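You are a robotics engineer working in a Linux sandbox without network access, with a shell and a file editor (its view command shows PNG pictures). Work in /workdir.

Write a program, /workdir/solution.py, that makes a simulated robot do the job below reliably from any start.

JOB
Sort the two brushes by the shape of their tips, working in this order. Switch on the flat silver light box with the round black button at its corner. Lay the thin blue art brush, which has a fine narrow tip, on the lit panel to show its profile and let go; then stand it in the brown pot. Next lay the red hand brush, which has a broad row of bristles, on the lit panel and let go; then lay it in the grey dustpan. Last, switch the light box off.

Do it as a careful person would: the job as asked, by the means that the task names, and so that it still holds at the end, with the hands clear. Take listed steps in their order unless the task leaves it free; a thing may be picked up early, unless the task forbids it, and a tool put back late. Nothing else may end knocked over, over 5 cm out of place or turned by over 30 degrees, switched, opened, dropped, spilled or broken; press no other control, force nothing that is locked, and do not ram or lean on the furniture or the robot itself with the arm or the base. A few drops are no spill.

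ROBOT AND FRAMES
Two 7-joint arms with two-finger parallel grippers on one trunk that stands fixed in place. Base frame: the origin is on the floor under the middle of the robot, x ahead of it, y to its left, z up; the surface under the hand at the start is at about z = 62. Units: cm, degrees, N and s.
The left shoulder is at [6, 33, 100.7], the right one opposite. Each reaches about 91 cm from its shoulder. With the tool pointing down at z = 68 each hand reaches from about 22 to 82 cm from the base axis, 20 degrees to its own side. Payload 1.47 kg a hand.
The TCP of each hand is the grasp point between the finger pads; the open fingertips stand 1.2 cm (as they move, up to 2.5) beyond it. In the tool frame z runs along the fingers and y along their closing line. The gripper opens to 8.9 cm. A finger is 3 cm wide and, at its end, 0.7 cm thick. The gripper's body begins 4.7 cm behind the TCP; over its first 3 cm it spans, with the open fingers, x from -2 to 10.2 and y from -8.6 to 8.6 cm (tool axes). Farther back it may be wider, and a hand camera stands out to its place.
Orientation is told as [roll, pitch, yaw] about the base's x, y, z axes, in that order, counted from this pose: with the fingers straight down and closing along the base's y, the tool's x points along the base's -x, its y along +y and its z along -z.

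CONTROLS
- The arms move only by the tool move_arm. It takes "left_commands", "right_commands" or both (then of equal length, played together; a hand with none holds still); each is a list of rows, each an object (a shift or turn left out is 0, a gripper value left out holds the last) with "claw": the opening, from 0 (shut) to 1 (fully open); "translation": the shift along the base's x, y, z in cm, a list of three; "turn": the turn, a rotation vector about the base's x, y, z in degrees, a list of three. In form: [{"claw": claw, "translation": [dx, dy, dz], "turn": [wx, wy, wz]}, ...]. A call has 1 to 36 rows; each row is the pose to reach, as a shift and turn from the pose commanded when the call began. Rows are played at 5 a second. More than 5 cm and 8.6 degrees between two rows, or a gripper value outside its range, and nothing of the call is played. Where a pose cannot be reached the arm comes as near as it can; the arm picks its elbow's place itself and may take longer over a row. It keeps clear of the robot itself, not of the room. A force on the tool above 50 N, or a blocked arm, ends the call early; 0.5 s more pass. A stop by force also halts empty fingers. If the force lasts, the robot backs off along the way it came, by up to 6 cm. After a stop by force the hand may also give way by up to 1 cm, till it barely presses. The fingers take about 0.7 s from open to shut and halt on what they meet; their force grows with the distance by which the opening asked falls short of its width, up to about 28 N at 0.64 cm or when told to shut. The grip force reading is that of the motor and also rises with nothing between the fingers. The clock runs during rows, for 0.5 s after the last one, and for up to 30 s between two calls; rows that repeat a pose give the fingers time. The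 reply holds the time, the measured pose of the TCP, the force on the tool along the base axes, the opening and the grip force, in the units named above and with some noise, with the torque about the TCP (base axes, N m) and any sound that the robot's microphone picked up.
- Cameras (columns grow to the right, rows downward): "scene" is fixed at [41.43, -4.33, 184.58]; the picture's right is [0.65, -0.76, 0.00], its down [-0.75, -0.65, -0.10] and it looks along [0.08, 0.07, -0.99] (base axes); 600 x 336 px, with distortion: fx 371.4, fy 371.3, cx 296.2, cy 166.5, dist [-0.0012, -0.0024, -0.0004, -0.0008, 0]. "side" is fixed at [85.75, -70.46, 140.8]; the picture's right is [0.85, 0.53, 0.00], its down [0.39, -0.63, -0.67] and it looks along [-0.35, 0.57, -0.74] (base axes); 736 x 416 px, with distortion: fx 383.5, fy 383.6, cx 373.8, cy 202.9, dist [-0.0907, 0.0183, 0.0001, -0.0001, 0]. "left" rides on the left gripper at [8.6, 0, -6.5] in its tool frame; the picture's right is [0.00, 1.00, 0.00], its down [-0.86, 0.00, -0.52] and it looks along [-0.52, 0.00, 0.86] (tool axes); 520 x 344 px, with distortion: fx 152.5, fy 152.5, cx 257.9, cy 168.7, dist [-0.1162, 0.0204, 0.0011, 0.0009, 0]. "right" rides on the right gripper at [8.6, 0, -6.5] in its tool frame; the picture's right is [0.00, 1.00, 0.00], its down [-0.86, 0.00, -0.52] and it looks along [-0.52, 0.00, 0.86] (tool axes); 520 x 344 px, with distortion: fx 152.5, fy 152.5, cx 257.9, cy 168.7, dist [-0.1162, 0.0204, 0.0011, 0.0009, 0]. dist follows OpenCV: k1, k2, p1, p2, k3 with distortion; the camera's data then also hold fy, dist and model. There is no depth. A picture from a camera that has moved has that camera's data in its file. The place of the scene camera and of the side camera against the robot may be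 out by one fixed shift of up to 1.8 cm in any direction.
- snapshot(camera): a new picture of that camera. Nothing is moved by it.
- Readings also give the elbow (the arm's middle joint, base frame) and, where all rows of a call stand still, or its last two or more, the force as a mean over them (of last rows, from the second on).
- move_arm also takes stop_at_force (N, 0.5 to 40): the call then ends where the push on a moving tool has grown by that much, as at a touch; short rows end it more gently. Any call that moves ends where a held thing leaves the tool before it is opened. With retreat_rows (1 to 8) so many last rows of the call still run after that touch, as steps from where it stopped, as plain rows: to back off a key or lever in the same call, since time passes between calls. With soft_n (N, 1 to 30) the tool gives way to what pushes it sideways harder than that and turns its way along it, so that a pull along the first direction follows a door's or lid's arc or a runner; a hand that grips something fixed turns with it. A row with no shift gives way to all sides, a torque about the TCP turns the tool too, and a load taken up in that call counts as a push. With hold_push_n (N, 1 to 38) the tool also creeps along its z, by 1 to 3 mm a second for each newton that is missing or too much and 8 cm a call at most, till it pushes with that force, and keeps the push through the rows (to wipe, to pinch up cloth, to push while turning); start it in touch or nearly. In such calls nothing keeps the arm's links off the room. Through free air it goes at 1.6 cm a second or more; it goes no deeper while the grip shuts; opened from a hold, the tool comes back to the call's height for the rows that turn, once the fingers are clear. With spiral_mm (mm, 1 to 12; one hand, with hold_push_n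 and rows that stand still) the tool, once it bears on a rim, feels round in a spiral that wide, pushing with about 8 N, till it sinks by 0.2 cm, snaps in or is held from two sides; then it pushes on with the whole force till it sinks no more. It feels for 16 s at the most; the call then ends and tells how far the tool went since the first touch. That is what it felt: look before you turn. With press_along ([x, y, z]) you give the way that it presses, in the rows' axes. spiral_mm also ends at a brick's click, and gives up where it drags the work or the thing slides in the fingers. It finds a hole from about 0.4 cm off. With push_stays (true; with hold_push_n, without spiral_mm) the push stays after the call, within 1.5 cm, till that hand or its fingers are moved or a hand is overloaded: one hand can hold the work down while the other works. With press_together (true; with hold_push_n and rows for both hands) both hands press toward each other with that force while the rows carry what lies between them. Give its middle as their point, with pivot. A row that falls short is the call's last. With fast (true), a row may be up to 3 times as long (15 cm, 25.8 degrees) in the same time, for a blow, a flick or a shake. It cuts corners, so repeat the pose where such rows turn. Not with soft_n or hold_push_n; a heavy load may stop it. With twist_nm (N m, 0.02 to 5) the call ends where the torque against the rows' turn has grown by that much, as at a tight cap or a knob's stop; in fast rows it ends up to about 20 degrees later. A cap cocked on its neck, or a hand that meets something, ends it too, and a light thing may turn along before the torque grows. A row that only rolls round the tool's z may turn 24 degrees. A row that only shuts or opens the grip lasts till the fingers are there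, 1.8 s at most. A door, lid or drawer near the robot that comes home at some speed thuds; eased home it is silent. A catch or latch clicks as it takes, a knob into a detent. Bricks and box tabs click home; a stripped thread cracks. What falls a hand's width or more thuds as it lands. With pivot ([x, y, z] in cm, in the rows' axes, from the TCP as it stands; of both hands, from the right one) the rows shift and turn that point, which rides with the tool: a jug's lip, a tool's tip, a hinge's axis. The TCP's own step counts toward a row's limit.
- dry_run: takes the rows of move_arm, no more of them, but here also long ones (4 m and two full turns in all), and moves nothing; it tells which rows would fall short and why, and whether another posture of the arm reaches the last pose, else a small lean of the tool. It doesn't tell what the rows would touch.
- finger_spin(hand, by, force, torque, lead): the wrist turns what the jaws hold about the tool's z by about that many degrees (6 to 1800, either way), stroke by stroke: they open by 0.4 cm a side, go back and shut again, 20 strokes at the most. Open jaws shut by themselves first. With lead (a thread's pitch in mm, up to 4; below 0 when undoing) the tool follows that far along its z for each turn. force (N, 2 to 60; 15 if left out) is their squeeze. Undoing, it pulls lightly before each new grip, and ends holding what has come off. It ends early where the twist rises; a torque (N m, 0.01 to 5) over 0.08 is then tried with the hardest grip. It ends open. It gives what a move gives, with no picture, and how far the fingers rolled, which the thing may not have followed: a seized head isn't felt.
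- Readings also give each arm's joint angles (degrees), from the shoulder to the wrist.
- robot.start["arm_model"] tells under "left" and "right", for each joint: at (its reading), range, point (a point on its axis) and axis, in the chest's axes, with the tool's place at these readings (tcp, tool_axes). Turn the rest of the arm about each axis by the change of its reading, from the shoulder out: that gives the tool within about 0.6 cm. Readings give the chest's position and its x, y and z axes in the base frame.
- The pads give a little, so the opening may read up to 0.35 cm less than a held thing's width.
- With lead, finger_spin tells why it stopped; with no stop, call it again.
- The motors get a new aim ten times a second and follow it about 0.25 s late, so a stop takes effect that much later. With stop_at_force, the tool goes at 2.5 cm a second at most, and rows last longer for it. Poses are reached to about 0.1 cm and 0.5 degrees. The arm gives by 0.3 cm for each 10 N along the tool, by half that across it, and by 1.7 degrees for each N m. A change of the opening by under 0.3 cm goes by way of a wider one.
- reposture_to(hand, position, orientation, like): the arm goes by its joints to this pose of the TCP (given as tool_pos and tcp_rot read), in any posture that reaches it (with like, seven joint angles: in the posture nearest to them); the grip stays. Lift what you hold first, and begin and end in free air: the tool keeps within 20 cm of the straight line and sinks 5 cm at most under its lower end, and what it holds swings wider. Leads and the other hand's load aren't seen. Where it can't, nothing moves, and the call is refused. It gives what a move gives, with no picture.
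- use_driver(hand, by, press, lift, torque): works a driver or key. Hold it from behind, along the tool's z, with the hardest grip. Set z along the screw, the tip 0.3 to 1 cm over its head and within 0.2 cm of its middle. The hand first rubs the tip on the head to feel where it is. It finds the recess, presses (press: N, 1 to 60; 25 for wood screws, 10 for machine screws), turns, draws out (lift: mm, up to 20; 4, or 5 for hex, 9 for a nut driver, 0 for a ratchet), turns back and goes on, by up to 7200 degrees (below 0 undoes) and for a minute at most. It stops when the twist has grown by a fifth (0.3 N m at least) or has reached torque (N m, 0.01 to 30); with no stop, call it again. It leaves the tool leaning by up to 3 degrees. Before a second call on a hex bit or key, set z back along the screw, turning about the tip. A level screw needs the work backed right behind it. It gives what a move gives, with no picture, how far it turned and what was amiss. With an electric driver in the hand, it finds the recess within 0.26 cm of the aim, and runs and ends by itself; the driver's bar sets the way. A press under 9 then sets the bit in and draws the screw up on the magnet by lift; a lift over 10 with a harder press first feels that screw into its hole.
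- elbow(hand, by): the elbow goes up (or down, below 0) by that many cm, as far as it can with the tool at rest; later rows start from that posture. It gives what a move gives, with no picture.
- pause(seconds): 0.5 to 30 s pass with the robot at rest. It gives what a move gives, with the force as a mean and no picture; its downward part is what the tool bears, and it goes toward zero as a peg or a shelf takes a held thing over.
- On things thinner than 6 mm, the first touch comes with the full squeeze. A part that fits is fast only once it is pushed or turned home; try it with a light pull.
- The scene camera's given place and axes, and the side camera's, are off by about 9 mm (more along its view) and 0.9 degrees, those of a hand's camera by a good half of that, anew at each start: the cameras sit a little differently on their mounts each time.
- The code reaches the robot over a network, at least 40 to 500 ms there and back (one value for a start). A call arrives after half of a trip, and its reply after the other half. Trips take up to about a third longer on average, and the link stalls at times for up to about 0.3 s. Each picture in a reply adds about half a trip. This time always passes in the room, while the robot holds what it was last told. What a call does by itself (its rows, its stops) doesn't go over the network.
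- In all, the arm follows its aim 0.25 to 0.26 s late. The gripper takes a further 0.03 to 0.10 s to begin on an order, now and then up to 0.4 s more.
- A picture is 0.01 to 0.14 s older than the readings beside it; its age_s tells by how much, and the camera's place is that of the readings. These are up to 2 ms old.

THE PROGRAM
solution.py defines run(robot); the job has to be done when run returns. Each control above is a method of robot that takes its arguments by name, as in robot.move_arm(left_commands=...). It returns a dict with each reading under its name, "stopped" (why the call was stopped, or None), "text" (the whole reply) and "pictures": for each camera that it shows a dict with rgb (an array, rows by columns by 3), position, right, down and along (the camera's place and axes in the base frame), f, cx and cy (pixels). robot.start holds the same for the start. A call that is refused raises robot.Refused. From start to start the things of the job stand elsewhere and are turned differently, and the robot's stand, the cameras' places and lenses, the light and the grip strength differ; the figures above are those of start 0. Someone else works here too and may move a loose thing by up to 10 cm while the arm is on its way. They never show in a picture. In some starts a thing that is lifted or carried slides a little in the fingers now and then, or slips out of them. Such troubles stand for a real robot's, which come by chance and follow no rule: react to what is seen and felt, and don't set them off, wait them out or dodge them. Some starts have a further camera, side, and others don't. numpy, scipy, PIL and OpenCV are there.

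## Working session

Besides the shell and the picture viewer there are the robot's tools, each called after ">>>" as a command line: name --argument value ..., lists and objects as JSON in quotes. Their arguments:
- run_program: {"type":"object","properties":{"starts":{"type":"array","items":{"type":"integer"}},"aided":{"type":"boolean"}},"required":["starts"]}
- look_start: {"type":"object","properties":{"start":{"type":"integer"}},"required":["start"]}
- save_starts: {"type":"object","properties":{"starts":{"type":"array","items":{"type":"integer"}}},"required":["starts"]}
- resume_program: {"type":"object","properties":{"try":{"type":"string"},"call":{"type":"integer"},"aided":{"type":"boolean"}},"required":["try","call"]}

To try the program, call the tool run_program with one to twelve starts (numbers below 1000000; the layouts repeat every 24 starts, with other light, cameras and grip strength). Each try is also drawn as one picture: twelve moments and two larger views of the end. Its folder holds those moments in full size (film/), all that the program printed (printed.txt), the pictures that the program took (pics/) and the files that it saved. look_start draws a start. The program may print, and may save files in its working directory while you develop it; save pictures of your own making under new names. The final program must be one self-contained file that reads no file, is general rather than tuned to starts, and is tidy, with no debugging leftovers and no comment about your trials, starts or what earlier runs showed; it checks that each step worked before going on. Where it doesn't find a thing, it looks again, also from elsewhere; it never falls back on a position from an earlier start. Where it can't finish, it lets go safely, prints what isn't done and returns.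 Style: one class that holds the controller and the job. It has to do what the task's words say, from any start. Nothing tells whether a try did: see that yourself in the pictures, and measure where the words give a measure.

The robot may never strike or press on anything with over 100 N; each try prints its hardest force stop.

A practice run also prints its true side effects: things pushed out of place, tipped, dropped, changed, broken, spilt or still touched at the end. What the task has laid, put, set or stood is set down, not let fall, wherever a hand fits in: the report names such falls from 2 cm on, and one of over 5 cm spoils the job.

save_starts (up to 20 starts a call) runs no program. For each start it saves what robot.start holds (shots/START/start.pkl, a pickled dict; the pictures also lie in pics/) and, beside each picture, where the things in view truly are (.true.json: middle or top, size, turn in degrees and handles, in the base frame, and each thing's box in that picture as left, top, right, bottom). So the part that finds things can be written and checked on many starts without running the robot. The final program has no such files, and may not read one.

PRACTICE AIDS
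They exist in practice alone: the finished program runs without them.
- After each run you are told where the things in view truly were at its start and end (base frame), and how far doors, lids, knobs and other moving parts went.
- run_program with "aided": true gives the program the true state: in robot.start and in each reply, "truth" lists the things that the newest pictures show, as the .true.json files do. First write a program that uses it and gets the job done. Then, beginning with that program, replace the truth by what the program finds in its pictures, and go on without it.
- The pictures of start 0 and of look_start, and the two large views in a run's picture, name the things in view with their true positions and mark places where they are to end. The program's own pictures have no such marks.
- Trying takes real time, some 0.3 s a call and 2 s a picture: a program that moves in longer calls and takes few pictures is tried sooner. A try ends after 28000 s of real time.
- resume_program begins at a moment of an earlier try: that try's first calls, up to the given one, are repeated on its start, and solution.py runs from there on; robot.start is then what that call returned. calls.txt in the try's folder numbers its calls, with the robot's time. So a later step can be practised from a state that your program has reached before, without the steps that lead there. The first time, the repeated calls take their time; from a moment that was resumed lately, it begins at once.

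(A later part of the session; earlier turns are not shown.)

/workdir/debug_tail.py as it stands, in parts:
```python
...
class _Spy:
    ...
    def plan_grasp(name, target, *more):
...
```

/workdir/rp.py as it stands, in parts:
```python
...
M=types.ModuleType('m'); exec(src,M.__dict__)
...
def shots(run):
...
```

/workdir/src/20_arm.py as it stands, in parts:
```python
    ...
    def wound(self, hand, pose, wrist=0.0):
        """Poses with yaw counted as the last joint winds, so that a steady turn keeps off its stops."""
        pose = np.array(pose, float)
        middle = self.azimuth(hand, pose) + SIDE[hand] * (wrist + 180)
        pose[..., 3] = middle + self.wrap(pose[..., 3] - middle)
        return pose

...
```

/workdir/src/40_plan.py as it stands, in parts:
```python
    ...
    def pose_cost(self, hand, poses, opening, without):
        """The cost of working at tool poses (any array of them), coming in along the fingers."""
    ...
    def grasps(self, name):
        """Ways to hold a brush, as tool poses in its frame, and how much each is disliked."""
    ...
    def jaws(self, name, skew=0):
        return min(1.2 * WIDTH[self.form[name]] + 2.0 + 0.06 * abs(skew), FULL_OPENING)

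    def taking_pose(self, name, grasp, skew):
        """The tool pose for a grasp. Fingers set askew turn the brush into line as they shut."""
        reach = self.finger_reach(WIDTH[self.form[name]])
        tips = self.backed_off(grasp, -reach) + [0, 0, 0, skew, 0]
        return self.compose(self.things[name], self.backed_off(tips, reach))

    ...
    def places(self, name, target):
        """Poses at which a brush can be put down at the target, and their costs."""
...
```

```bash
cd /workdir && cat src/40_plan.py
```

```text
    # ------------------------------------------------------------------ planning

    @staticmethod
    def strain(gap, margin):
        """A cost that is slight where a gap exceeds its margin, and 10 where none is left."""
        return 10 * np.exp(np.minimum(-3 * gap / margin, 4))

    def crowding(self, balls, without=()):
        """The cost of each row of balls for coming near the room and the things."""
        cost = np.zeros(len(balls))
        balls = balls.astype(np.float32)
        for name, pose in self.things.items():
            if name in without or name == self.held:
                continue
            margin, blocks = self.solids[self.form.get(name, name)]
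            local = self.to_local(pose, balls[..., :3]).astype(np.float32)
            gap = np.inf
            for block in np.array(blocks, np.float32):
                beyond = np.maximum(np.abs(local - block[:3]) - block[3:6], 0)
                flat = np.maximum(np.hypot(beyond[..., 0], beyond[..., 1]) - block[6], 0)
                gap = np.minimum(gap, np.hypot(flat, beyond[..., 2]))
            cost += self.strain((gap - balls[..., 3]).min(1), margin)
        return cost

    def awkwardness(self, hand, joints, misses, carried, without=()):
        """The cost of rows of joint angles: reach, joint stops, the other arm, the room and the things."""
        low, high = self.arms[hand]["range"].T
        room = np.minimum(joints - low, high - joints)
        room[:, 3] = np.minimum(joints[:, 3] - 40, room[:, 3])
        balls = self.arm_balls(hand, joints, carried)
        other = self.resting_balls(HANDS[hand == "left"])
        own = np.delete(balls, np.s_[len(LINK_BALLS)::2], 1)[:, :, None]
        apart = np.linalg.norm(own[..., :3] - other[:, :3], axis=3) - own[..., 3] - other[:, 3]
        return (self.strain(room, 18).sum(1) + 10 * misses + self.strain(apart.min((1, 2)) - ARM_GAP, 5)
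                + self.crowding(balls, without))

    def rest_pose(self, hand, inward=0.0, tilt=0.0):
        """A high pose near the shoulder; swung inward, the hand camera overlooks the desk."""
        yaw = self.wrap(self.things["desk"][3]) - SIDE[hand] * inward
        wrist = self.arms[hand]["points"][1] + 39 * self.heading(yaw) + [0, 0, 34]
        return self.backed_off([*wrist, yaw + SIDE[hand] * 28, tilt], -25)

    def resting_balls(self, hand):
        joints = self.posture(hand, self.rest_pose(hand)[None])[0]
        return self.arm_balls(hand, joints, np.array([[0, 0, -5, 8.0], [0, 0, -15, 7.0]]))[0]

    def pose_cost(self, hand, poses, opening, without):
        """The cost of working at tool poses (any array of them), coming in along the fingers."""
        cost = 0.0
        for distance in (0, 5, HOVER):
            near = self.backed_off(poses.reshape(-1, 5), distance)
            cost = np.maximum(cost, self.awkwardness(
                hand, *self.posture(hand, near), self.hand_balls(opening), without))
        for failed, penalty in self.shunned[hand]:
            alike = np.abs(self.wrap(near[:, 3:] - failed[3:])).max(1) < 12
            cost += penalty * (alike & (np.linalg.norm(near[:, :3] - failed[:3], axis=1) < HOVER))
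        return cost.reshape(poses.shape[:-1])

    def grasps(self, name):
        """Ways to hold a brush, as tool poses in its frame, and how much each is disliked."""
        form = self.form[name]
        heights = TIP_HEIGHTS[form]
        if name == "art brush":
            along, flip, tilt, height = self.grid(
                [-6.5, -3.5, -1, 0.5, 2, 5.5], [0, 180], [-48, -35, -22, -11, 0, 11, 20], heights).T
            dislike = np.abs(along + 0.5) * 0.12 + (tilt / 36) ** 2
        else:
            along, flip, tilt, height = self.grid(
                [1, 3, 5.5] if form == name else [4.5, 6.5], [0, 180], [-42, -30, -15, 0, 15, 25], heights).T
            dislike = np.abs(along - HAND_BALANCE) * 0.4 + np.abs(tilt) * 0.03 + height - heights[0]
        grasps = np.column_stack([along, 0 * along, 0 * along, flip, tilt])
        grasps[:, 2] = height + FINGER_CORNER * np.abs(np.sin(np.radians(tilt)))
        return self.backed_off(grasps, self.finger_reach(WIDTH[form])), dislike

    def jaws(self, name, skew=0):
        return min(1.2 * WIDTH[self.form[name]] + 2.0 + 0.06 * abs(skew), FULL_OPENING)

    def taking_pose(self, name, grasp, skew):
        """The tool pose for a grasp. Fingers set askew turn the brush into line as they shut."""
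        reach = self.finger_reach(WIDTH[self.form[name]])
        tips = self.backed_off(grasp, -reach) + [0, 0, 0, skew, 0]
        return self.compose(self.things[name], self.backed_off(tips, reach))

    def panel_margin(self, name, local):
        """How far a brush at these poses in the light box's frame lies inside the panel's edge."""
        balls = self.thing_balls(name)
        middles = self.to_base(local[..., None, :], balls[:, :3]) - PANEL_MIDDLE
        return (PANEL_HALF - np.abs(middles[..., :2]) - balls[:, 3:]).min((-1, -2))

    def brush_gap(self, places):
        """How far the hand brush at these poses is from the art brush, as seen from above."""
        balls = self.thing_balls("hand brush")
        local = self.to_local(self.things["art brush"], self.to_base(places[..., None, :], balls[:, :3]))
        return (np.hypot(np.maximum(np.abs(local[..., 0]) - ART_HALF, 0), local[..., 1]) - balls[:, 3]).min(-1)

    def lying_cost(self, name, places, without):
        """The cost of a brush at these poses for coming near the other things."""
        balls = self.thing_balls(name)
        middles = self.to_base(places[:, None], balls[:, :3])
        return self.crowding(np.dstack([middles, np.broadcast_to(balls[:, 3], middles.shape[:2])]), without)

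    def places(self, name, target):
        """Poses at which a brush can be put down at the target, and their costs."""
        if target == "pot":
            places = self.compose(self.things[target], self.grid(0, 0, 0, np.arange(0, 360, 15)))
            return places, np.zeros(len(places))
        frame = self.things[target]
        if target == "light box":
            local = self.grid(np.arange(-9, 6, 2.0), np.arange(-12, 13, 3.0), BOX_HEIGHT, np.arange(0, 360, 15))
            cost = self.strain(self.panel_margin(name, local), 3.0)
        elif target == "dustpan":
            local = self.grid(np.arange(3, 11, 1.0), np.arange(-6, 7, 1.0), PAN_FLOOR, np.arange(0, 360, 10))
            cost = 0.06 * np.sum((local[:, :2] - PAN_MIDDLE[:2]) ** 2, 1)
        else:  # on the desk near where it was, off the art brush and with its head well inside the edge
            frame = np.array([*self.things[name][:2], DESK_Z, self.things[name][3]])
            local = self.grid(np.arange(-14, 15, 2.0), np.arange(-14, 15, 2.0), 0, np.arange(-30, 31, 15))
            places = self.compose(frame, local)
            inside = self.on_desk(self.to_base(places[:, None], [[-4, 0, 0], [14, 0, 0]]), -5).all(1)
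            cost = self.strain(self.brush_gap(places), 12) + np.abs(local) @ [0.03, 0.03, 0, 0.01] + 9 * ~inside
        places, cost = self.compose(frame, local[cost < 4]), cost[cost < 4]
        cost += self.lying_cost(name, places, self.touched(name, target))
        good = np.flatnonzero(cost < cost.min() + 1.5)
        good = good[np.argsort(np.linalg.norm(places[good, :2], axis=1))[:200]]
        if target == "light box":
            cost[good] += self.onward_cost(name, places[good])
        good = good[np.argsort(cost[good], kind="stable")[:70]]
        return places[good], cost[good]

    @staticmethod
    def touched(name, support):
        """What the fingers may come right up to, at work on a brush that lies on this support."""
        return (name, support) if support == "light box" else (name,)

    def endings(self, hand, name, target, grasps, places):
        """Tool poses [grasp, place] that put a brush down at these places of the target, and their costs."""
        jaws, touched = self.jaws(name), self.touched(name, target)
        if target != "pot":
            poses = self.compose(places, grasps[:, None])
            return poses, self.pose_cost(hand, poses, jaws, touched)
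        cos, sin = np.cos(np.radians(LEAN)), np.sin(np.radians(LEAN))
        along, _, above, flip, tilt = (grasps + [ART_HALF, 0, -ART_RADIUS, 0, 0]).T
        upright = np.column_stack([0.4 + along * sin - above * cos, 0 * along,
                                   POT_FLOOR + along * cos + above * sin, flip, tilt + 90 - LEAN])
        poses = self.compose(places, upright[:, None])
        fit = (flip == 0) & (tilt < -20) & (np.abs(along - 13.5) < 2)
        cost = np.full(poses.shape[:2], 99.0)
        if fit.any():
            cost[fit] = np.maximum(*[self.pose_cost(hand, poses[fit] + [0, 0, rise, 0, 0], jaws, touched)
                                     for rise in (0, POT_HEIGHT + 2)])
        return poses, cost

    def onward_cost(self, name, places):
        """For places on the panel, the least cost of taking a brush from there to where it belongs."""
        grasps, dislike = self.grasps(name)
        homes, fitting = self.places(name, HOME[name])
        best = np.full(len(places), TOO_COSTLY)
        for hand in HANDS:
            ending = dislike + (fitting + self.endings(hand, name, HOME[name], grasps, homes)[1]).min(1)
            fit = np.argsort(ending)[:min(12, (ending < TOO_COSTLY).sum())]
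            if len(fit):
                taking = self.endings(hand, name, "light box", grasps[fit], places)[1]
                best = np.minimum(best, (ending[fit, None] + taking).min(0))
        return best

    def plan_grasp(self, name, target, without=()):
        """The cost, hand, grasp and skew that best take a brush from where it lies to the target."""
        grasps, dislike = self.grasps(name)
        touched = self.touched(name, "light box" if self.things[name][2] > DESK_Z + 1 else "desk") + without
        places, fitting = self.places(name, target)
        skews = SKEWS.get(self.form[name], [0])
        plans = [(np.inf, None, None, 0)]
        for hand in HANDS:
            poses = self.wound(hand, [self.taking_pose(name, grasps, skew) for skew in skews])
            taking = dislike + [self.pose_cost(hand, row, self.jaws(name, skew), touched)
                                for row, skew in zip(poses, skews)]
            for cost, row, skew in zip(taking, poses, skews):
                lying, lifted = (self.lying_cost(name, self.held_pose(row, grasps) + [0, 0, rise, 0], touched)
                                 for rise in (0, 6))
                cost += np.clip(lifted - lying, 0, 10)  # for being under a handle
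                if skew:  # the fingers swing the brush round or, if tilted far, ride over it
                    cost += 4 + 0.03 * abs(skew) + 0.3 * np.minimum(lying, 10)
                    cost += 8 * (np.abs(grasps[:, 4]) + abs(skew) > 68)
            fit = np.flatnonzero(taking.min(0) < 2 * TOO_COSTLY)
            if len(fit):
                way = taking[:, fit].argmin(0)
                ends, cost = self.endings(hand, name, target, grasps[fit], places)
                cost = taking[way, fit] + (cost + fitting + self.detour(hand, poses[way, fit, None], ends)).min(1)
                plans.append((cost.min(), hand, grasps[fit[cost.argmin()]], skews[way[cost.argmin()]]))
        return min(plans, key=lambda plan: plan[0])

    def lies_badly(self, name):
        """Whether a brush had better be laid anew on the panel before it is taken to where it belongs."""
        if name == "art brush" and not self.lies_within(name, "light box"):
            return True  # only there is it sure to lie level, with ends that can be told apart
        cost = self.plan_grasp(name, HOME[name])[0]
        return cost > TOO_COSTLY / 2 and cost > self.plan_grasp(name, "light box")[0] + 2

    def hindered(self, target, cost):
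        """Whether the hand brush lying beside it is what makes the art brush this costly to take."""
        if cost < TOO_COSTLY / 2 or self.brush_gap(self.things["hand brush"]) > 6:
            return False
        return cost > self.plan_grasp("art brush", target, ("hand brush",))[0] + 4

    def plan_ending(self, target):
        """The cost and the tool pose at which the held brush is best put down at the target."""
        hand, name = self.holder, self.held
        places, fitting = self.places(name, target)
        ends, cost = self.endings(hand, name, target, self.grasp[None], places)
        cost = cost[0] + fitting + self.detour(hand, self.pose(hand), ends[0])
        return cost.min(), ends[0, cost.argmin()]

    def easiest(self, hand, poses):
        """Of some tool poses in free air, the one that suits the arm best, and its cost."""
        cost = self.awkwardness(hand, *self.posture(hand, poses), self.carried_balls(hand))
        cost += self.detour(hand, self.pose(hand), poses) + self.exposure(hand, poses)
        return cost.min(), poses[cost.argmin()]

    def exposure(self, hand, poses):
        """The cost of carrying a load high, or near the desk's edge."""
        height = poses[..., 2] - DESK_Z
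        inside = (DESK_HALF - np.abs(self.to_local(self.things["desk"], poses[..., :3])[..., :2])).min(-1)
        return (hand == self.holder) * (0.05 * height + 3 * self.ramp(height / 2 - inside, 0, 12))

    def detour(self, hand, start, ends):
        """A small cost for long ways and turns."""
        change = self.wound(hand, ends) - start
        return 0.02 * np.linalg.norm(change[..., :2], axis=-1) + 0.006 * np.abs(change[..., 3])

    @staticmethod
    def pace(corners, stride):
        """After how many rows each of these tool poses is reached, at a stride in cm."""
        change = np.diff(corners, axis=0)
        rows = np.maximum(np.linalg.norm(change[:, :3], axis=1) / stride, np.linalg.norm(change[:, 3:], axis=1) / 7.5)
        return np.append(0, np.cumsum(rows + 1e-6))

    def along(self, corners, shares, stride):
        """Tool poses at these shares of the way along some corners."""
        marks = self.pace(corners, stride)
        return np.column_stack([np.interp(shares * marks[-1], marks, column) for column in corners.T])

    def route(self, hand, goal):
        """The corners of a clear way for the tool from where it is to the goal."""
        start, goal = self.pose(hand), self.wound(hand, goal)
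        middle = (start + goal) / 2
        routes = []
        for rise in (None, 0, 4, 9, 16):
            for aside in np.vstack([np.zeros(3), *[r * self.heading(np.arange(0, 360, 60)) for r in (9, 20)]]):
                corners = np.array([start, start, middle + [*aside, 0, 0], goal, goal])
                if rise is not None:
                    corners[1:4, 2] = max(start[2], goal[2]) + rise
                routes.append(corners)
                if aside.any() and rise in (0, 9):
                    routes.append(np.array([start, [*corners[2, :3], *start[3:]], corners[2],
                                            [*corners[2, :3], *goal[3:]], goal]))
        routes = np.array(routes)
        paths = np.array([self.along(corners, np.linspace(0, 1, 36), 4.0) for corners in routes])
        joints, misses = self.follow(hand, self.joints(hand), paths)
        cost = self.awkwardness(hand, joints.reshape(-1, 7), 0.3 * misses.ravel(), self.carried_balls(hand))
        cost = cost.reshape(len(routes), -1)
        effort = 0.03 * np.linalg.norm(np.diff(routes[..., :3], axis=1), axis=2).sum(1)
        effort += 0.06 * np.abs(joints[:, -1, 2])  # the elbow's swing out of its upright plane
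        effort += 6 * (joints[:, -1, 5] < FLIPPED)
        effort += 4 * self.exposure(hand, paths).mean(1)
        given = cost[:, :1] * (np.linalg.norm(paths[..., :3] - start[:3], axis=2) < 4)  # by where the hand is now
        best = ((cost - given).max(1) + 2 * cost.mean(1) + effort).argmin()
        if cost[best].max() > max(TOO_COSTLY, cost[best, 0] + 2):
            self.shunned[hand].append((goal, 10))
            raise RuntimeError(f"no clear way for the {hand} hand")
        return routes[best, 1:]
```

```bash
cd /workdir && cat src/10_head.py src/50_move.py; cat dev.py hooks.py | head -150
```

```text
"""Sort two brushes by the shape of their tips, showing each on a light box first.

Units are cm and degrees in the base frame. A tool pose is [x, y, z, yaw, tilt]: yaw is the
heading that the hand camera faces, and a positive tilt swings the fingers toward it.
A thing's pose is [x, y, z of what it rests on, yaw].
"""
from contextlib import suppress

import cv2
import numpy as np
from scipy.spatial.transform import Rotation

HANDS = ("left", "right")
CAMERAS = ("scene", *HANDS)
SIDE = {"left": 1, "right": -1}
DESK_Z = 62.0
DESK_HALF = np.array([34.75, 48.5])
FULL_OPENING = 8.9
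TOOL_DOWN = np.diag([-1.0, 1.0, -1.0])
FINGERTIPS = np.array([[1.5, -4.8, 0.93], [1.5, 4.8, 0.93]])  # as the hand camera sees them, open
# Balls that fill an arm's links: a joint, a radius, and shifts from that joint along the last five axes.
LINK_BALLS = np.array([
    (1, 8.0, 0, 0, 0, 0, 0), (1, 8.0, -10, 0, 0, 0, 0), (1, 7.0, -20, 0, 0, 0, 0), (2, 7.0, 0, 0, 0, 0, 0),
    (3, 6.5, 0, 0, 0, 0, 0), (3, 6.5, 0, 7.5, 0, 0, 0), (4, 7.0, 0, 5, 30, 0, 0), (4, 6.5, 0, 0, 24, 0, 0),
    (4, 6.0, 0, 0, 16, 2, 0), (4, 5.0, 0, 0, 8, 8, 0), (5, 5.5, 0, 0, 0, 7.5, 0), (5, 6.0, 0, 0, 0, 0, 0),
    (6, 6.0, 0, 0, 0, 0, 9)])
ARM_GAP = 3.0  # what the robot itself keeps between its arms
FLIPPED = -15.0  # the sixth joint's angle below which the wrist is bent over backward, which shortens the reach
WOOD_TONE = np.array([4.89, 4.72, 4.565])  # log colour of the desk under neutral light

BOX_HEIGHT = 2.2
BOX_HALF = np.array([16.0, 21.0])
BUTTON = np.array([-14.0, -16.5, 2.4])  # in the light box's frame
PANEL_MIDDLE = np.array([0.9, 0.0, BOX_HEIGHT])
PANEL_HALF = np.array([12.6, 18.5])
POT_RADIUS, POT_HEIGHT, POT_FLOOR = 3.8, 8.5, 0.7
PAN_FLOOR = 0.3
ART_HALF, ART_RADIUS = 11.25, 0.45  # the art brush's x points to its tip
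ART_PROFILE = np.array([  # along it, over shaft, ferrule and hairs: how blue it looks, and how dark
    [-11.6, -10.8, -5.0, 2.0, 4.6, 5.3, 7.7, 8.5, 10.0, 11.5],
    [0.0, 0.15, 0.55, 0.85, 0.7, 0.2, 0.15, -0.25, -0.25, 0.0],
    [0.0, 0.2, 0.5, 0.7, 0.6, 0.3, 0.25, 0.6, 0.5, 0.0]])
PAN_MIDDLE = np.array([3.7, 0.0, PAN_FLOOR])  # the dustpan's x points to its lip
HAND_WEIGHT, HAND_BALANCE = 2.3, 3.7  # the hand brush's weight in N, and where along it that acts
ON_SIDE = {"brush on its left": 1, "brush on its right": -1}  # the hand brush on a side: where its back faces in y
LEAN = 12.0  # of the art brush as it is let go in the pot

# What to keep clear of: the margin wanted, and blocks (middle, half sizes, rounding) in the thing's frame.
SOLIDS = {
    "robot": (4.0, [(0, 0, 37, 15, 46, 37, 0)]),
    "desk": (6.0, [(0, 97, 50, 200, 40, 150, 0), (76, 0, 50, 40, 200, 150, 0),  # the walls of its corner
                   (0, -101, 0, 200, 40, 18, 0), (-90, -101, 0, 50, 40, 45, 0)]),  # the bench beside it
    "light box": (1.5, [(0, 0, 1.1, 16, 21, 1.1, 0)]),
    "pot": (2.0, [(0, 0, 4.25, 0, 0, 4.25, POT_RADIUS)]),
    "dustpan": (2.0, [(-3.9, 0, 2.9, 0.8, 12.2, 2.9, 0), (-10.6, 0, 5.5, 6.6, 1.3, 1, 0)]
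                + [(x, y, top / 2, 2.2, 0.4, top / 2, 0) for y in (-11.8, 11.8)
                   for x, top in ((-2, 5.5), (2.4, 5.2), (6.8, 3.4), (11.2, 1.6))]),
    "art brush": (1.0, [(0, 0, ART_RADIUS, ART_HALF, ART_RADIUS, ART_RADIUS, 0)]),
    "standing brush": (3.0, [(0, 0, 12, 0, 0, 12, 11)]),
    "hand brush": (2.0, [(6.3, 0, 3.9, 7.9, 1.8, 3.9, 0), (-7.8, 0, 6.5, 6.4, 1.2, 1.2, 0)]),  # x to its head
    "brush on its back": (2.0, [(6.3, 0, 3.4, 7.9, 1.8, 3.4, 0), (-7.8, 0, 1.2, 6.4, 1.2, 1.2, 0)]),
    **{form: (2.0, [(6.3, 0, 1.8, 7.9, 3.0, 1.8, 0), (-7.8, 3.7 * back, 3.0, 6.4, 1.0, 0.6, 0)])
       for form, back in ON_SIDE.items()},
}
FORMS = {"light box": ("light box", "lit panel"), "art brush": ("art brush", "standing brush"),
         "hand brush": ("hand brush", "brush on its back", *ON_SIDE)}
TOO_COSTLY = 14.0
MOVABLE = ("pot", "dustpan", "hand brush", "art brush")
HOME = {"art brush": "pot", "hand brush": "dustpan"}
WIDTH = {"art brush": 0.9, "hand brush": 3.6, "brush on its back": 3.6, **dict.fromkeys(ON_SIDE, 6.0)}
TIP_HEIGHTS = {"art brush": [0.12], "hand brush": [3.8], "brush on its back": [1.0, 2.5],
               **dict.fromkeys(ON_SIDE, [0.7, 2.5])}  # of the fingers above a brush's support, the best first
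SKEWS = {"art brush": (0, -25, 25, -45, 45), "hand brush": (0, -15, 15, -30, 30),
         "brush on its back": (0, -25, 25)}
FINGER_CORNER = 1.3
HOVER = 12.0


class BrushSorter:
    """Finds the things with the cameras, plans on a model of the arms, and does the job."""

    def __init__(self, robot):
        self.robot = robot
        self.readings = dict(robot.start)
        self.arms = {hand: self.arm_model(hand) for hand in HANDS}
        self.aim = {hand: self.measured(hand) for hand in HANDS}  # the pose last commanded
        self.shapes = self.make_shapes()
        self.solids = dict(SOLIDS)
        self.camera_shift = {hand: np.zeros(3) for hand in HANDS}
        self.wood = {}
        self.rays = {}
        self.things = {"robot": np.zeros(4)}  # poses
        self.doubt = {}  # how far each pose may be out
        self.form = {}  # how a brush lies, as a key of the shapes and solids
        self.holder = None
        self.held = None
        self.grasp = None  # the tool's pose in the held thing's frame
        self.way_back = {}  # for a hand that is down at its work, the clear pose that it came from
        self.shunned = {hand: [] for hand in HANDS}  # tool poses that led to nothing, each with a cost
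        self.missed = np.zeros(4)  # where a close look last failed to show a thing
        self.handled = set()
        self.shining = False

    # ------------------------------------------------------------------ geometry

    @staticmethod
    def ramp(value, low, high):
        return np.clip((value - low) / (high - low), 0.0, 1.0)

    @staticmethod
    def wrap(angle):
        return (angle + 180.0) % 360.0 - 180.0

    @classmethod
    def near(cls, pose, other, distance, angle=180):
        return np.linalg.norm(pose[:3] - other[:3]) < distance and abs(cls.wrap(pose[3] - other[3])) <= angle

    @staticmethod
    def grid(*axes):
        return np.stack(np.meshgrid(*axes, indexing="ij"), -1).reshape(-1, len(axes)).astype(float)

    @staticmethod
    def heading(yaw):
        angle = np.radians(yaw)
        return np.stack([np.cos(angle), np.sin(angle), np.zeros_like(angle)], -1)

    @staticmethod
    def to_base(pose, point):
        """Points of a thing's frame in the base frame."""
        pose, point = np.asarray(pose), np.asarray(point)
        cos, sin = np.cos(np.radians(pose[..., 3])), np.sin(np.radians(pose[..., 3]))
        return np.stack([pose[..., 0] + cos * point[..., 0] - sin * point[..., 1],
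                         pose[..., 1] + sin * point[..., 0] + cos * point[..., 1],
                         pose[..., 2] + point[..., 2]], -1)

    @staticmethod
    def to_local(pose, point):
        """Points of the base frame in a thing's frame."""
        cos, sin = np.cos(np.radians(pose[3])), np.sin(np.radians(pose[3]))
        return (np.asarray(point) - pose[:3]) @ np.array([[cos, -sin, 0], [sin, cos, 0], [0, 0, 1]])

    @classmethod
    def compose(cls, pose, inner):
        """A thing's or tool's pose, given in another thing's frame, in the base frame."""
        pose, inner = np.asarray(pose, float), np.asarray(inner, float)
        place = cls.to_base(pose, inner)
        rest = np.broadcast_to(inner[..., 3:], place.shape[:-1] + inner[..., 3:].shape[-1:]).copy()
        rest[..., 0] += pose[..., 3]
        return np.concatenate([place, rest], -1)

    @classmethod
    def held_pose(cls, tool, grasp):
        """The pose of a thing that a tool at this pose holds with this grasp."""
        pose = np.zeros_like(tool[..., :4])
        pose[..., 3] = tool[..., 3] - grasp[..., 3]
        pose[..., :3] = tool[..., :3] - cls.to_base(pose, grasp)
        return pose

    @classmethod
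    def backed_off(cls, pose, distance):
        """Tool poses drawn back along the fingers."""
        pose = np.array(pose, float)
        pose[..., :3] -= distance * cls.tool_axes(pose)[..., 2]
        return pose

    @classmethod
    def tool_axes(cls, pose):
        """The tool's x, y and z as columns."""
        pose = np.asarray(pose, float)
        ahead, tilt = cls.heading(pose[..., 3]), np.radians(pose[..., 4:5])
        up = np.array([0.0, 0.0, 1.0])
        x = -np.cos(tilt) * ahead - np.sin(tilt) * up
        z = np.sin(tilt) * ahead - np.cos(tilt) * up
        return np.stack([x, np.cross(z, x), z], -1)

    # ------------------------------------------------------------------ moving

    def send(self, hand, poses, opening=None, **options):
        """Play tool poses as the rows of one call; returns why it was stopped, or None."""
        tcp, tool = self.aim[hand]
        turns = Rotation.from_matrix(self.tool_axes(poses) @ tool.T).as_rotvec(degrees=True)
        steps = np.hstack([poses[:, :3] - tcp, turns])
        lead = int(np.linalg.norm(turns[0]) / 8)  # rows that undo a roll which a stop has left
        steps = np.vstack([np.linspace(0, steps[0], lead + 2)[1:], steps[1:]])
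        rows = [{"translation": step[:3].tolist(), "turn": step[3:].tolist()} for step in steps]
        if opening is not None:
            rows = [dict(row, claw=opening / FULL_OPENING) for row in rows]
        self.readings.update(self.robot.move_arm(**{hand + "_commands": rows}, **options))
        self.aim[hand] = poses[-1, :3], self.tool_axes(poses[-1])
        tcp, tool = self.measured(hand)
        astray = np.linalg.norm(tcp - self.aim[hand][0]) > 0.8 or np.abs(tool - self.aim[hand][1]).max() > 0.04
        if self.readings["stopped"] or astray:
            self.aim[hand] = tcp, tool
        self.check_hold()
        return self.readings["stopped"]

    def glide(self, hand, corners, opening=None):
        """Move through free air along tool poses, starting and stopping gently."""
        corners = np.vstack([self.pose(hand), corners])
        stride = 2.5 if hand == self.holder else 4.0
        rows = self.pace(corners, stride)[-1]
        calls = int(np.ceil(rows / 21))
        speed = np.array([0.25, 0.5, 0.75] + [1] * int(np.ceil(max(rows / calls - 3, 0))) + [0.75, 0.5, 0.25, 0])
        for call in range(calls):
            poses = self.along(corners, (call + np.cumsum(speed) / speed.sum()) / calls, stride)
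            if self.send(hand, poses, opening):
                raise RuntimeError(f"the {hand} arm was stopped on its way")
            if not self.near(self.pose(hand), poses[-1], 1.0, 8):
                raise RuntimeError(f"the {hand} arm fell short")

    def shift(self, hand, goal):
        """Glide straight to a nearby tool pose."""
        self.glide(hand, [self.wound(hand, goal, self.joints(hand)[6])])

    def creep(self, hand, goal, force):
        """Move straight to a tool pose, slowing toward its end; tells whether a touch ended the move."""
        start, goal = self.pose(hand), self.wound(hand, goal, self.joints(hand)[6])
        self.way_back.setdefault(hand, start)
        length = max(np.linalg.norm((goal - start)[:3]), 0.1)
        left = np.concatenate([np.arange(length - 0.3, 1.6, -max(0.5, length / 26)), np.arange(1.4, -0.1, -0.2)])
        poses = goal + (start - goal) * (left[left < length] / length)[:, None]
        return bool(self.send(hand, poses, stop_at_force=force))

    def withdraw(self, hand, goal=None):
        """Take a hand straight up from its work, the way it came or to a given pose."""
        came_from = self.way_back.pop(hand, None)
        goal = came_from if goal is None else goal
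        if goal is not None:
            self.shift(hand, goal)

    def set_jaws(self, hand, opening, rows=1):
        """Open or shut the fingers with the tool at rest; more rows make it slower."""
        openings = np.linspace(self.opening(hand), opening, rows + 1)[1:]
        commands = [{"claw": float(np.clip(value / FULL_OPENING, 0, 1))} for value in openings]
        self.readings.update(self.robot.move_arm(**{hand + "_commands": commands}))

    def empty(self):
        """Whether the fingers that should hold a brush have shut on nothing."""
        return self.opening(self.holder) < 0.3 * WIDTH[self.form[self.held]]

    def check_hold(self):
        if self.held and self.empty():
            name = self.let_go()
            self.doubt[name] = np.inf
            raise RuntimeError(f"the {name} is not in the fingers")

    def let_go(self):
        """Note that the held brush now lies where the hand had it; returns its name."""
        name, pose = self.held, self.held_pose(self.pose(self.holder), self.grasp)
        pose[2] = self.ground(pose[:3])
        self.things[name], self.doubt[name] = pose, 3.0
        self.holder = self.held = self.grasp = None
        return name

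    def flipped(self, hand):
        return self.joints(hand)[5] < FLIPPED

    def straighten(self, hand):
        """Bring an elbow that has swung out to a side back above the arm, and a flipped wrist back."""
        if abs(self.joints(hand)[2]) <= 30 and not self.flipped(hand):
            return
        for goal in (self.pose(hand), self.pose(hand) + [0, 0, 10, 0, 0], self.rest_pose(hand)):
            like = self.posture(hand, goal[None])[0][0]
            cost = self.awkwardness(hand, np.linspace(self.joints(hand), like, 15), 0, self.carried_balls(hand))
            if abs(like[6]) < 168 and cost.max() < max(TOO_COSTLY, cost[0] + 2):
                with suppress(self.robot.Refused):
                    self.readings.update(self.robot.reposture_to(
                        hand=hand, position=goal[:3].tolist(), orientation=[0.0, -goal[4], self.wrap(goal[3])],
                        like=like.tolist()))
                    self.aim[hand] = self.measured(hand)
                    return
            if not self.flipped(hand):
                return

    def travel(self, hand, goal, opening=None):
        if self.flipped(hand):
            self.straighten(hand)
        if 15 < abs(self.joints(hand)[2]) < 75:  # a leaning elbow would swing out farther on the way
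            with suppress(self.robot.Refused):
                self.readings.update(self.robot.elbow(hand=hand, by=10))
        self.glide(hand, self.route(hand, goal), opening)

    def rest(self, hand):
        goal = self.rest_pose(hand)
        if np.abs(self.pose(hand) - self.wound(hand, goal)).max() > 2:
            self.travel(hand, goal, None if hand == self.holder else FULL_OPENING)
            if hand != self.holder:
                self.straighten(hand)

    def reach(self, hand, goal, opening=None):
        """Send a hand to a pose, with the other one out of its way."""
        self.rest(HANDS[hand == "left"])
        self.travel(hand, goal, opening)

import pickle,sys
A,H,L,P,D='art brush','hand brush','light box','pot','dustpan'
C={}
if sys.argv[1:]==['hooks']: exec(open('hooks.py').read())
out=[]
for s,c in C.items():
    st=pickle.load(open(f'shots/{s}/start.pkl','rb')); out.append((list(st['left_tool_pos'])+list(st['right_tool_pos']),c))
print('\nDEV =',out)
print("SLIPS =", [(A,P,2,10,30)] if sys.argv[1:]==['slips'] else [(H,L,1,3,12),(H,D,1,4,20)] if sys.argv[1:]==['slips2'] else [])
print("CROWD =", sys.argv[1:]==["crowd"])
C={37:{('force',A,L):(-35,(-45,45)),('drop',H,L):(0.9,-35)},
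   38:{('drop',H,L):(0.5,35)},
   40:{('drop',H,D):(0.3,-35)}}
```

```bash
cd /workdir && sed -n '/^#33/,/^#41/p' runs/039_start0/printed.txt | cut -c1-220 | head -60; cat mm.py rp.py t32.py; ls runs/039_start0/pics | tail -30
```

```text
#33 snap left
   pot: False [39.  51.9 62.   0. ]  d2.0 sc [0] 
   dustpan: False [ 57.6 -30.6  62.  347. ]  d2.3 sc [0] 
   art brush: True [46.7 26.2 62.  80.3]  d0.8 sc [(0.62, 1.0)] err [0.3 0.9] -1 tilt 0
   hand brush: True [ 43.5  26.6  62.  260.3]  d0.8 sc [(1.0, 1.0), 0, 0, 0] err [ 0.1 -0. ] 0 tilt 0
CROWDED gap 1.4
#34 move l t78 p[46.67, 22.18, 88.95] r[-0.1, -0.2, 89.6] F[0.0, -0.5, 0.9] w8.88 q[12, -3, 2, 134, 0, 49, -75] 
#35 snap left
   art brush: True [46.6 26.1 62.  80.6]  d1.1 sc [(0.45, 1.0), 0] err [0.2 0.8] -0 tilt 0
#36 move l t81 p[67.15, 6.21, 83.75] r[0.2, -0.2, 89.7] F[0.1, -0.7, -0.1] w8.88 q[20, 48, 5, 69, -4, 64, -64] 
#37 snap left
   light box: True [67.1 10.5 62.  -0.1]  d0.9 sc [(0.82, 0.89), (1.0, 1.0)] err [0.1 0.5] -0 tilt 0
   plan_grasp ['art brush', 'light box'] -> (inf, None, None, 0)  (1.1s)
   plan_grasp ['art brush', 'light box'] -> (np.float64(2.1530667253639493), 'left', array([-1. , -0. ,  2.6,  0. ,  0. ]), 0)  (3.0s)
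   hindered ['light box'] -> True  (3.0s)
   plan_grasp ['hand brush', 'desk'] -> (np.float64(233.15538396616788), 'left', array([3. , 0. , 6.2, 0. , 0. ]), 0)  (0.4s)
Setback: no way to take the hand brush
#38 move l t90 p[43.46, 14.42, 83.84] r[0.3, -20.1, 89.7] F[0.1, -0.4, -0.4] w8.88 q[33, 10, 1, 128, -20, 56, -43] 
#39 snap left
   hand brush: True [ 43.5  26.7  62.  260.6]  d1.0 sc [(0.99, 1.0), 0, 0, 0] err [0.1 0.1] 1 tilt 0
   plan_grasp ['art brush', 'light box'] -> (inf, None, None, 0)  (1.0s)
   plan_grasp ['art brush', 'light box'] -> (np.float64(2.154821970582583), 'left', array([-1. , -0. ,  2.6,  0. ,  0. ]), 0)  (3.0s)
   hindered ['light box'] -> True  (3.0s)
   plan_grasp ['hand brush', 'desk'] -> (np.float64(288.1523027685658), 'left', array([3. , 0. , 6.2, 0. , 0. ]), 0)  (0.4s)
Setback: no way to take the hand brush
#40 move l t99 p[43.49, 14.58, 83.8] r[0.3, -20.1, 89.7] F[0.5, 0.9, -0.1] w8.88 q[33, 10, 1, 128, -20, 56, -43] 
#41 snap left
# montage by run:call
import sys; from rp import *; from mont import mont
ims=[];labs=[]
for a in sys.argv[2:]:
    run,calls=a.split(':'); calls=[int(c) for c in calls.split(',')]
    for e in shots(run):
        if e['call'] in calls: ims.append(cv2.resize(cv2.imread(e['file']),(520,344))); labs.append(f"{run[4:]} #{e['call']} {e['camera']}")
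cv2.imwrite('v/a.jpg',mont(ims,int(sys.argv[1]),labs),[1,88])
# replay harness: recorded snapshots with the state at that moment
import sys,glob,pickle,json,types,copy,os,numpy as np,cv2
src=''.join(open(f).read() for f in sorted(glob.glob('/workdir/src/*.py')))
if os.environ.get('SRC'): src=open(os.environ['SRC']).read()
M=types.ModuleType('m'); exec(src,M.__dict__)
np.set_printoptions(precision=1,suppress=True,linewidth=220)
NAMES={"art brush":"art brush","hand brush":"hand brush","pot":"brush water pot","dustpan":"dustpan","light box":"light box"}
class R:
    Refused=KeyError
    def __init__(s,st): s.start=st
def pic(f):
    j=json.load(open(f[:-4]+'.json')); j['rgb']=cv2.imread(f)[...,::-1].copy(); return j
def shots(run):
    rec=pickle.load(open(f'/workdir/runs/{run}/record.pkl','rb'))
    fs=[f for f in sorted(glob.glob(f'/workdir/runs/{run}/pics/*.png')) if not os.path.basename(f).startswith('000_')]
    B0=M.BrushSorter(R(rec['start']))
    for k in ('scene','left','right'): B0.make_view(k,pic(f'/workdir/runs/{run}/pics/000_{k}.png'))
    for f,e in zip(fs,rec['log']):
        e['file']=f; e['run']=run
        def make(e=e,f=f):
            B=copy.copy(B0); B.rays=B0.rays; B.readings=dict(e['readings'])
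            for k,v in copy.deepcopy(e['state']).items():
                if k=='solids': v={**v,**M.SOLIDS}
                k=='wood' or setattr(B,k,v)
            p=pic(f); return B,B.make_view(e['camera'],p),p
        e['make']=make
        yield e
def true_pose(e,name):
    T=e['truth'].get(NAMES[name])
    if not T or not T.get('centre'): return None
    return np.array([*T['centre'],T['yaw']+90*(name=='light box'),T.get('tilt',0)])
def runs(pats): return [os.path.basename(os.path.dirname(f)) for p in pats for f in sorted(glob.glob(f'/workdir/runs/{p}/record.pkl'))]
from rp import *
for e in shots(sys.argv[1]):
    if e['call'] in map(int,sys.argv[2].split(',')):
        B,v,p=e['make'](); B.shining=True; B.doubt['desk']=0; v=B.make_view(e['camera'],p)
        ok=B.notice([v],'art brush',13,0.45)
        print(e['call'],ok,{k:B.things[k] for k in ('art brush','hand brush','light box')},B.form['hand brush'],'gap',B.brush_gap(B.things['hand brush']).round(1))
        print('   ',B.plan_grasp('art brush','light box'))
        if B.brush_gap(B.things['hand brush'])<6:
            pl,k=B.places('hand brush','desk'); print('    room',B.plan_grasp('hand brush','desk'),pl[0],B.brush_gap(pl[0]).round(1))
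034_left.json
034_left.png
043_left.json
043_left.png
046_left.json
046_left.png
049_left.json
049_left.png
052_left.json
052_left.png
055_left.json
055_left.png
058_left.json
058_left.png
061_left.json
061_left.png
064_left.json
064_left.png
067_left.json
067_left.png
070_left.json
070_left.png
073_left.json
073_left.png
076_left.json
076_left.png
079_left.json
079_left.png
084_left.json
084_left.png
```

```bash
cd /workdir && cat > t34.py <<'EOF'
from rp import *
for e in shots('039_start0'):
    if e['call']==39:
        B,v,p=e['make']()
        print({k:x for k,x in B.things.items()}, B.form, B.doubt)
        pl,k=B.places('hand brush','desk'); print(len(pl)); print(np.c_[pl,k][:10])
        print(B.plan_grasp('hand brush','desk'))
        print(B.plan_grasp('hand brush','light box'))
        g,d=B.grasps('hand brush')
        for h in M.HANDS:
            poses=B.wound(h,[B.taking_pose('hand brush',g,0)])[0]
            print(h,B.pose_cost(h,poses,B.jaws('hand brush'),('hand brush',)).min())
EOF
python3 t34.py; python3 mm.py 2 039_start0:35,39
```

```text
{'robot': array([0., 0., 0., 0.]), 'light box': array([67.1, 10.5, 62. , -0.1]), 'desk': array([69.5,  6. , 62. , -0. ]), 'pot': array([39. , 51.9, 62. ,  0. ]), 'dustpan': array([ 57.6, -30.6,  62. , 347. ]), 'hand brush': array([ 43.5,  26.6,  62. , 260.3]), 'art brush': array([46.6, 26.1, 62. , 80.6]), 'lamp': array([70.6, 41. , 94.6,  0. ])} {'light box': 'light box', 'pot': 'pot', 'dustpan': 'dustpan', 'hand brush': 'hand brush', 'art brush': 'art brush'} {'light box': np.float64(0.8892888496358704), 'desk': 0.0, 'pot': np.float64(2.0009910232712107), 'dustpan': np.float64(2.2583884573107067), 'hand brush': inf, 'art brush': np.float64(1.0752418046914716)}
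1
[[ 51.   11.1  62.  230.3 232.2]]
(np.float64(233.15538396616788), 'left', array([3. , 0. , 6.2, 0. , 0. ]), 0)
(np.float64(3.6495020153265805), 'left', array([  3. ,   0. ,   6.2, 180. ,   0. ]), 0)
left 0.005346127025897646
right 0.011718463103219072
```

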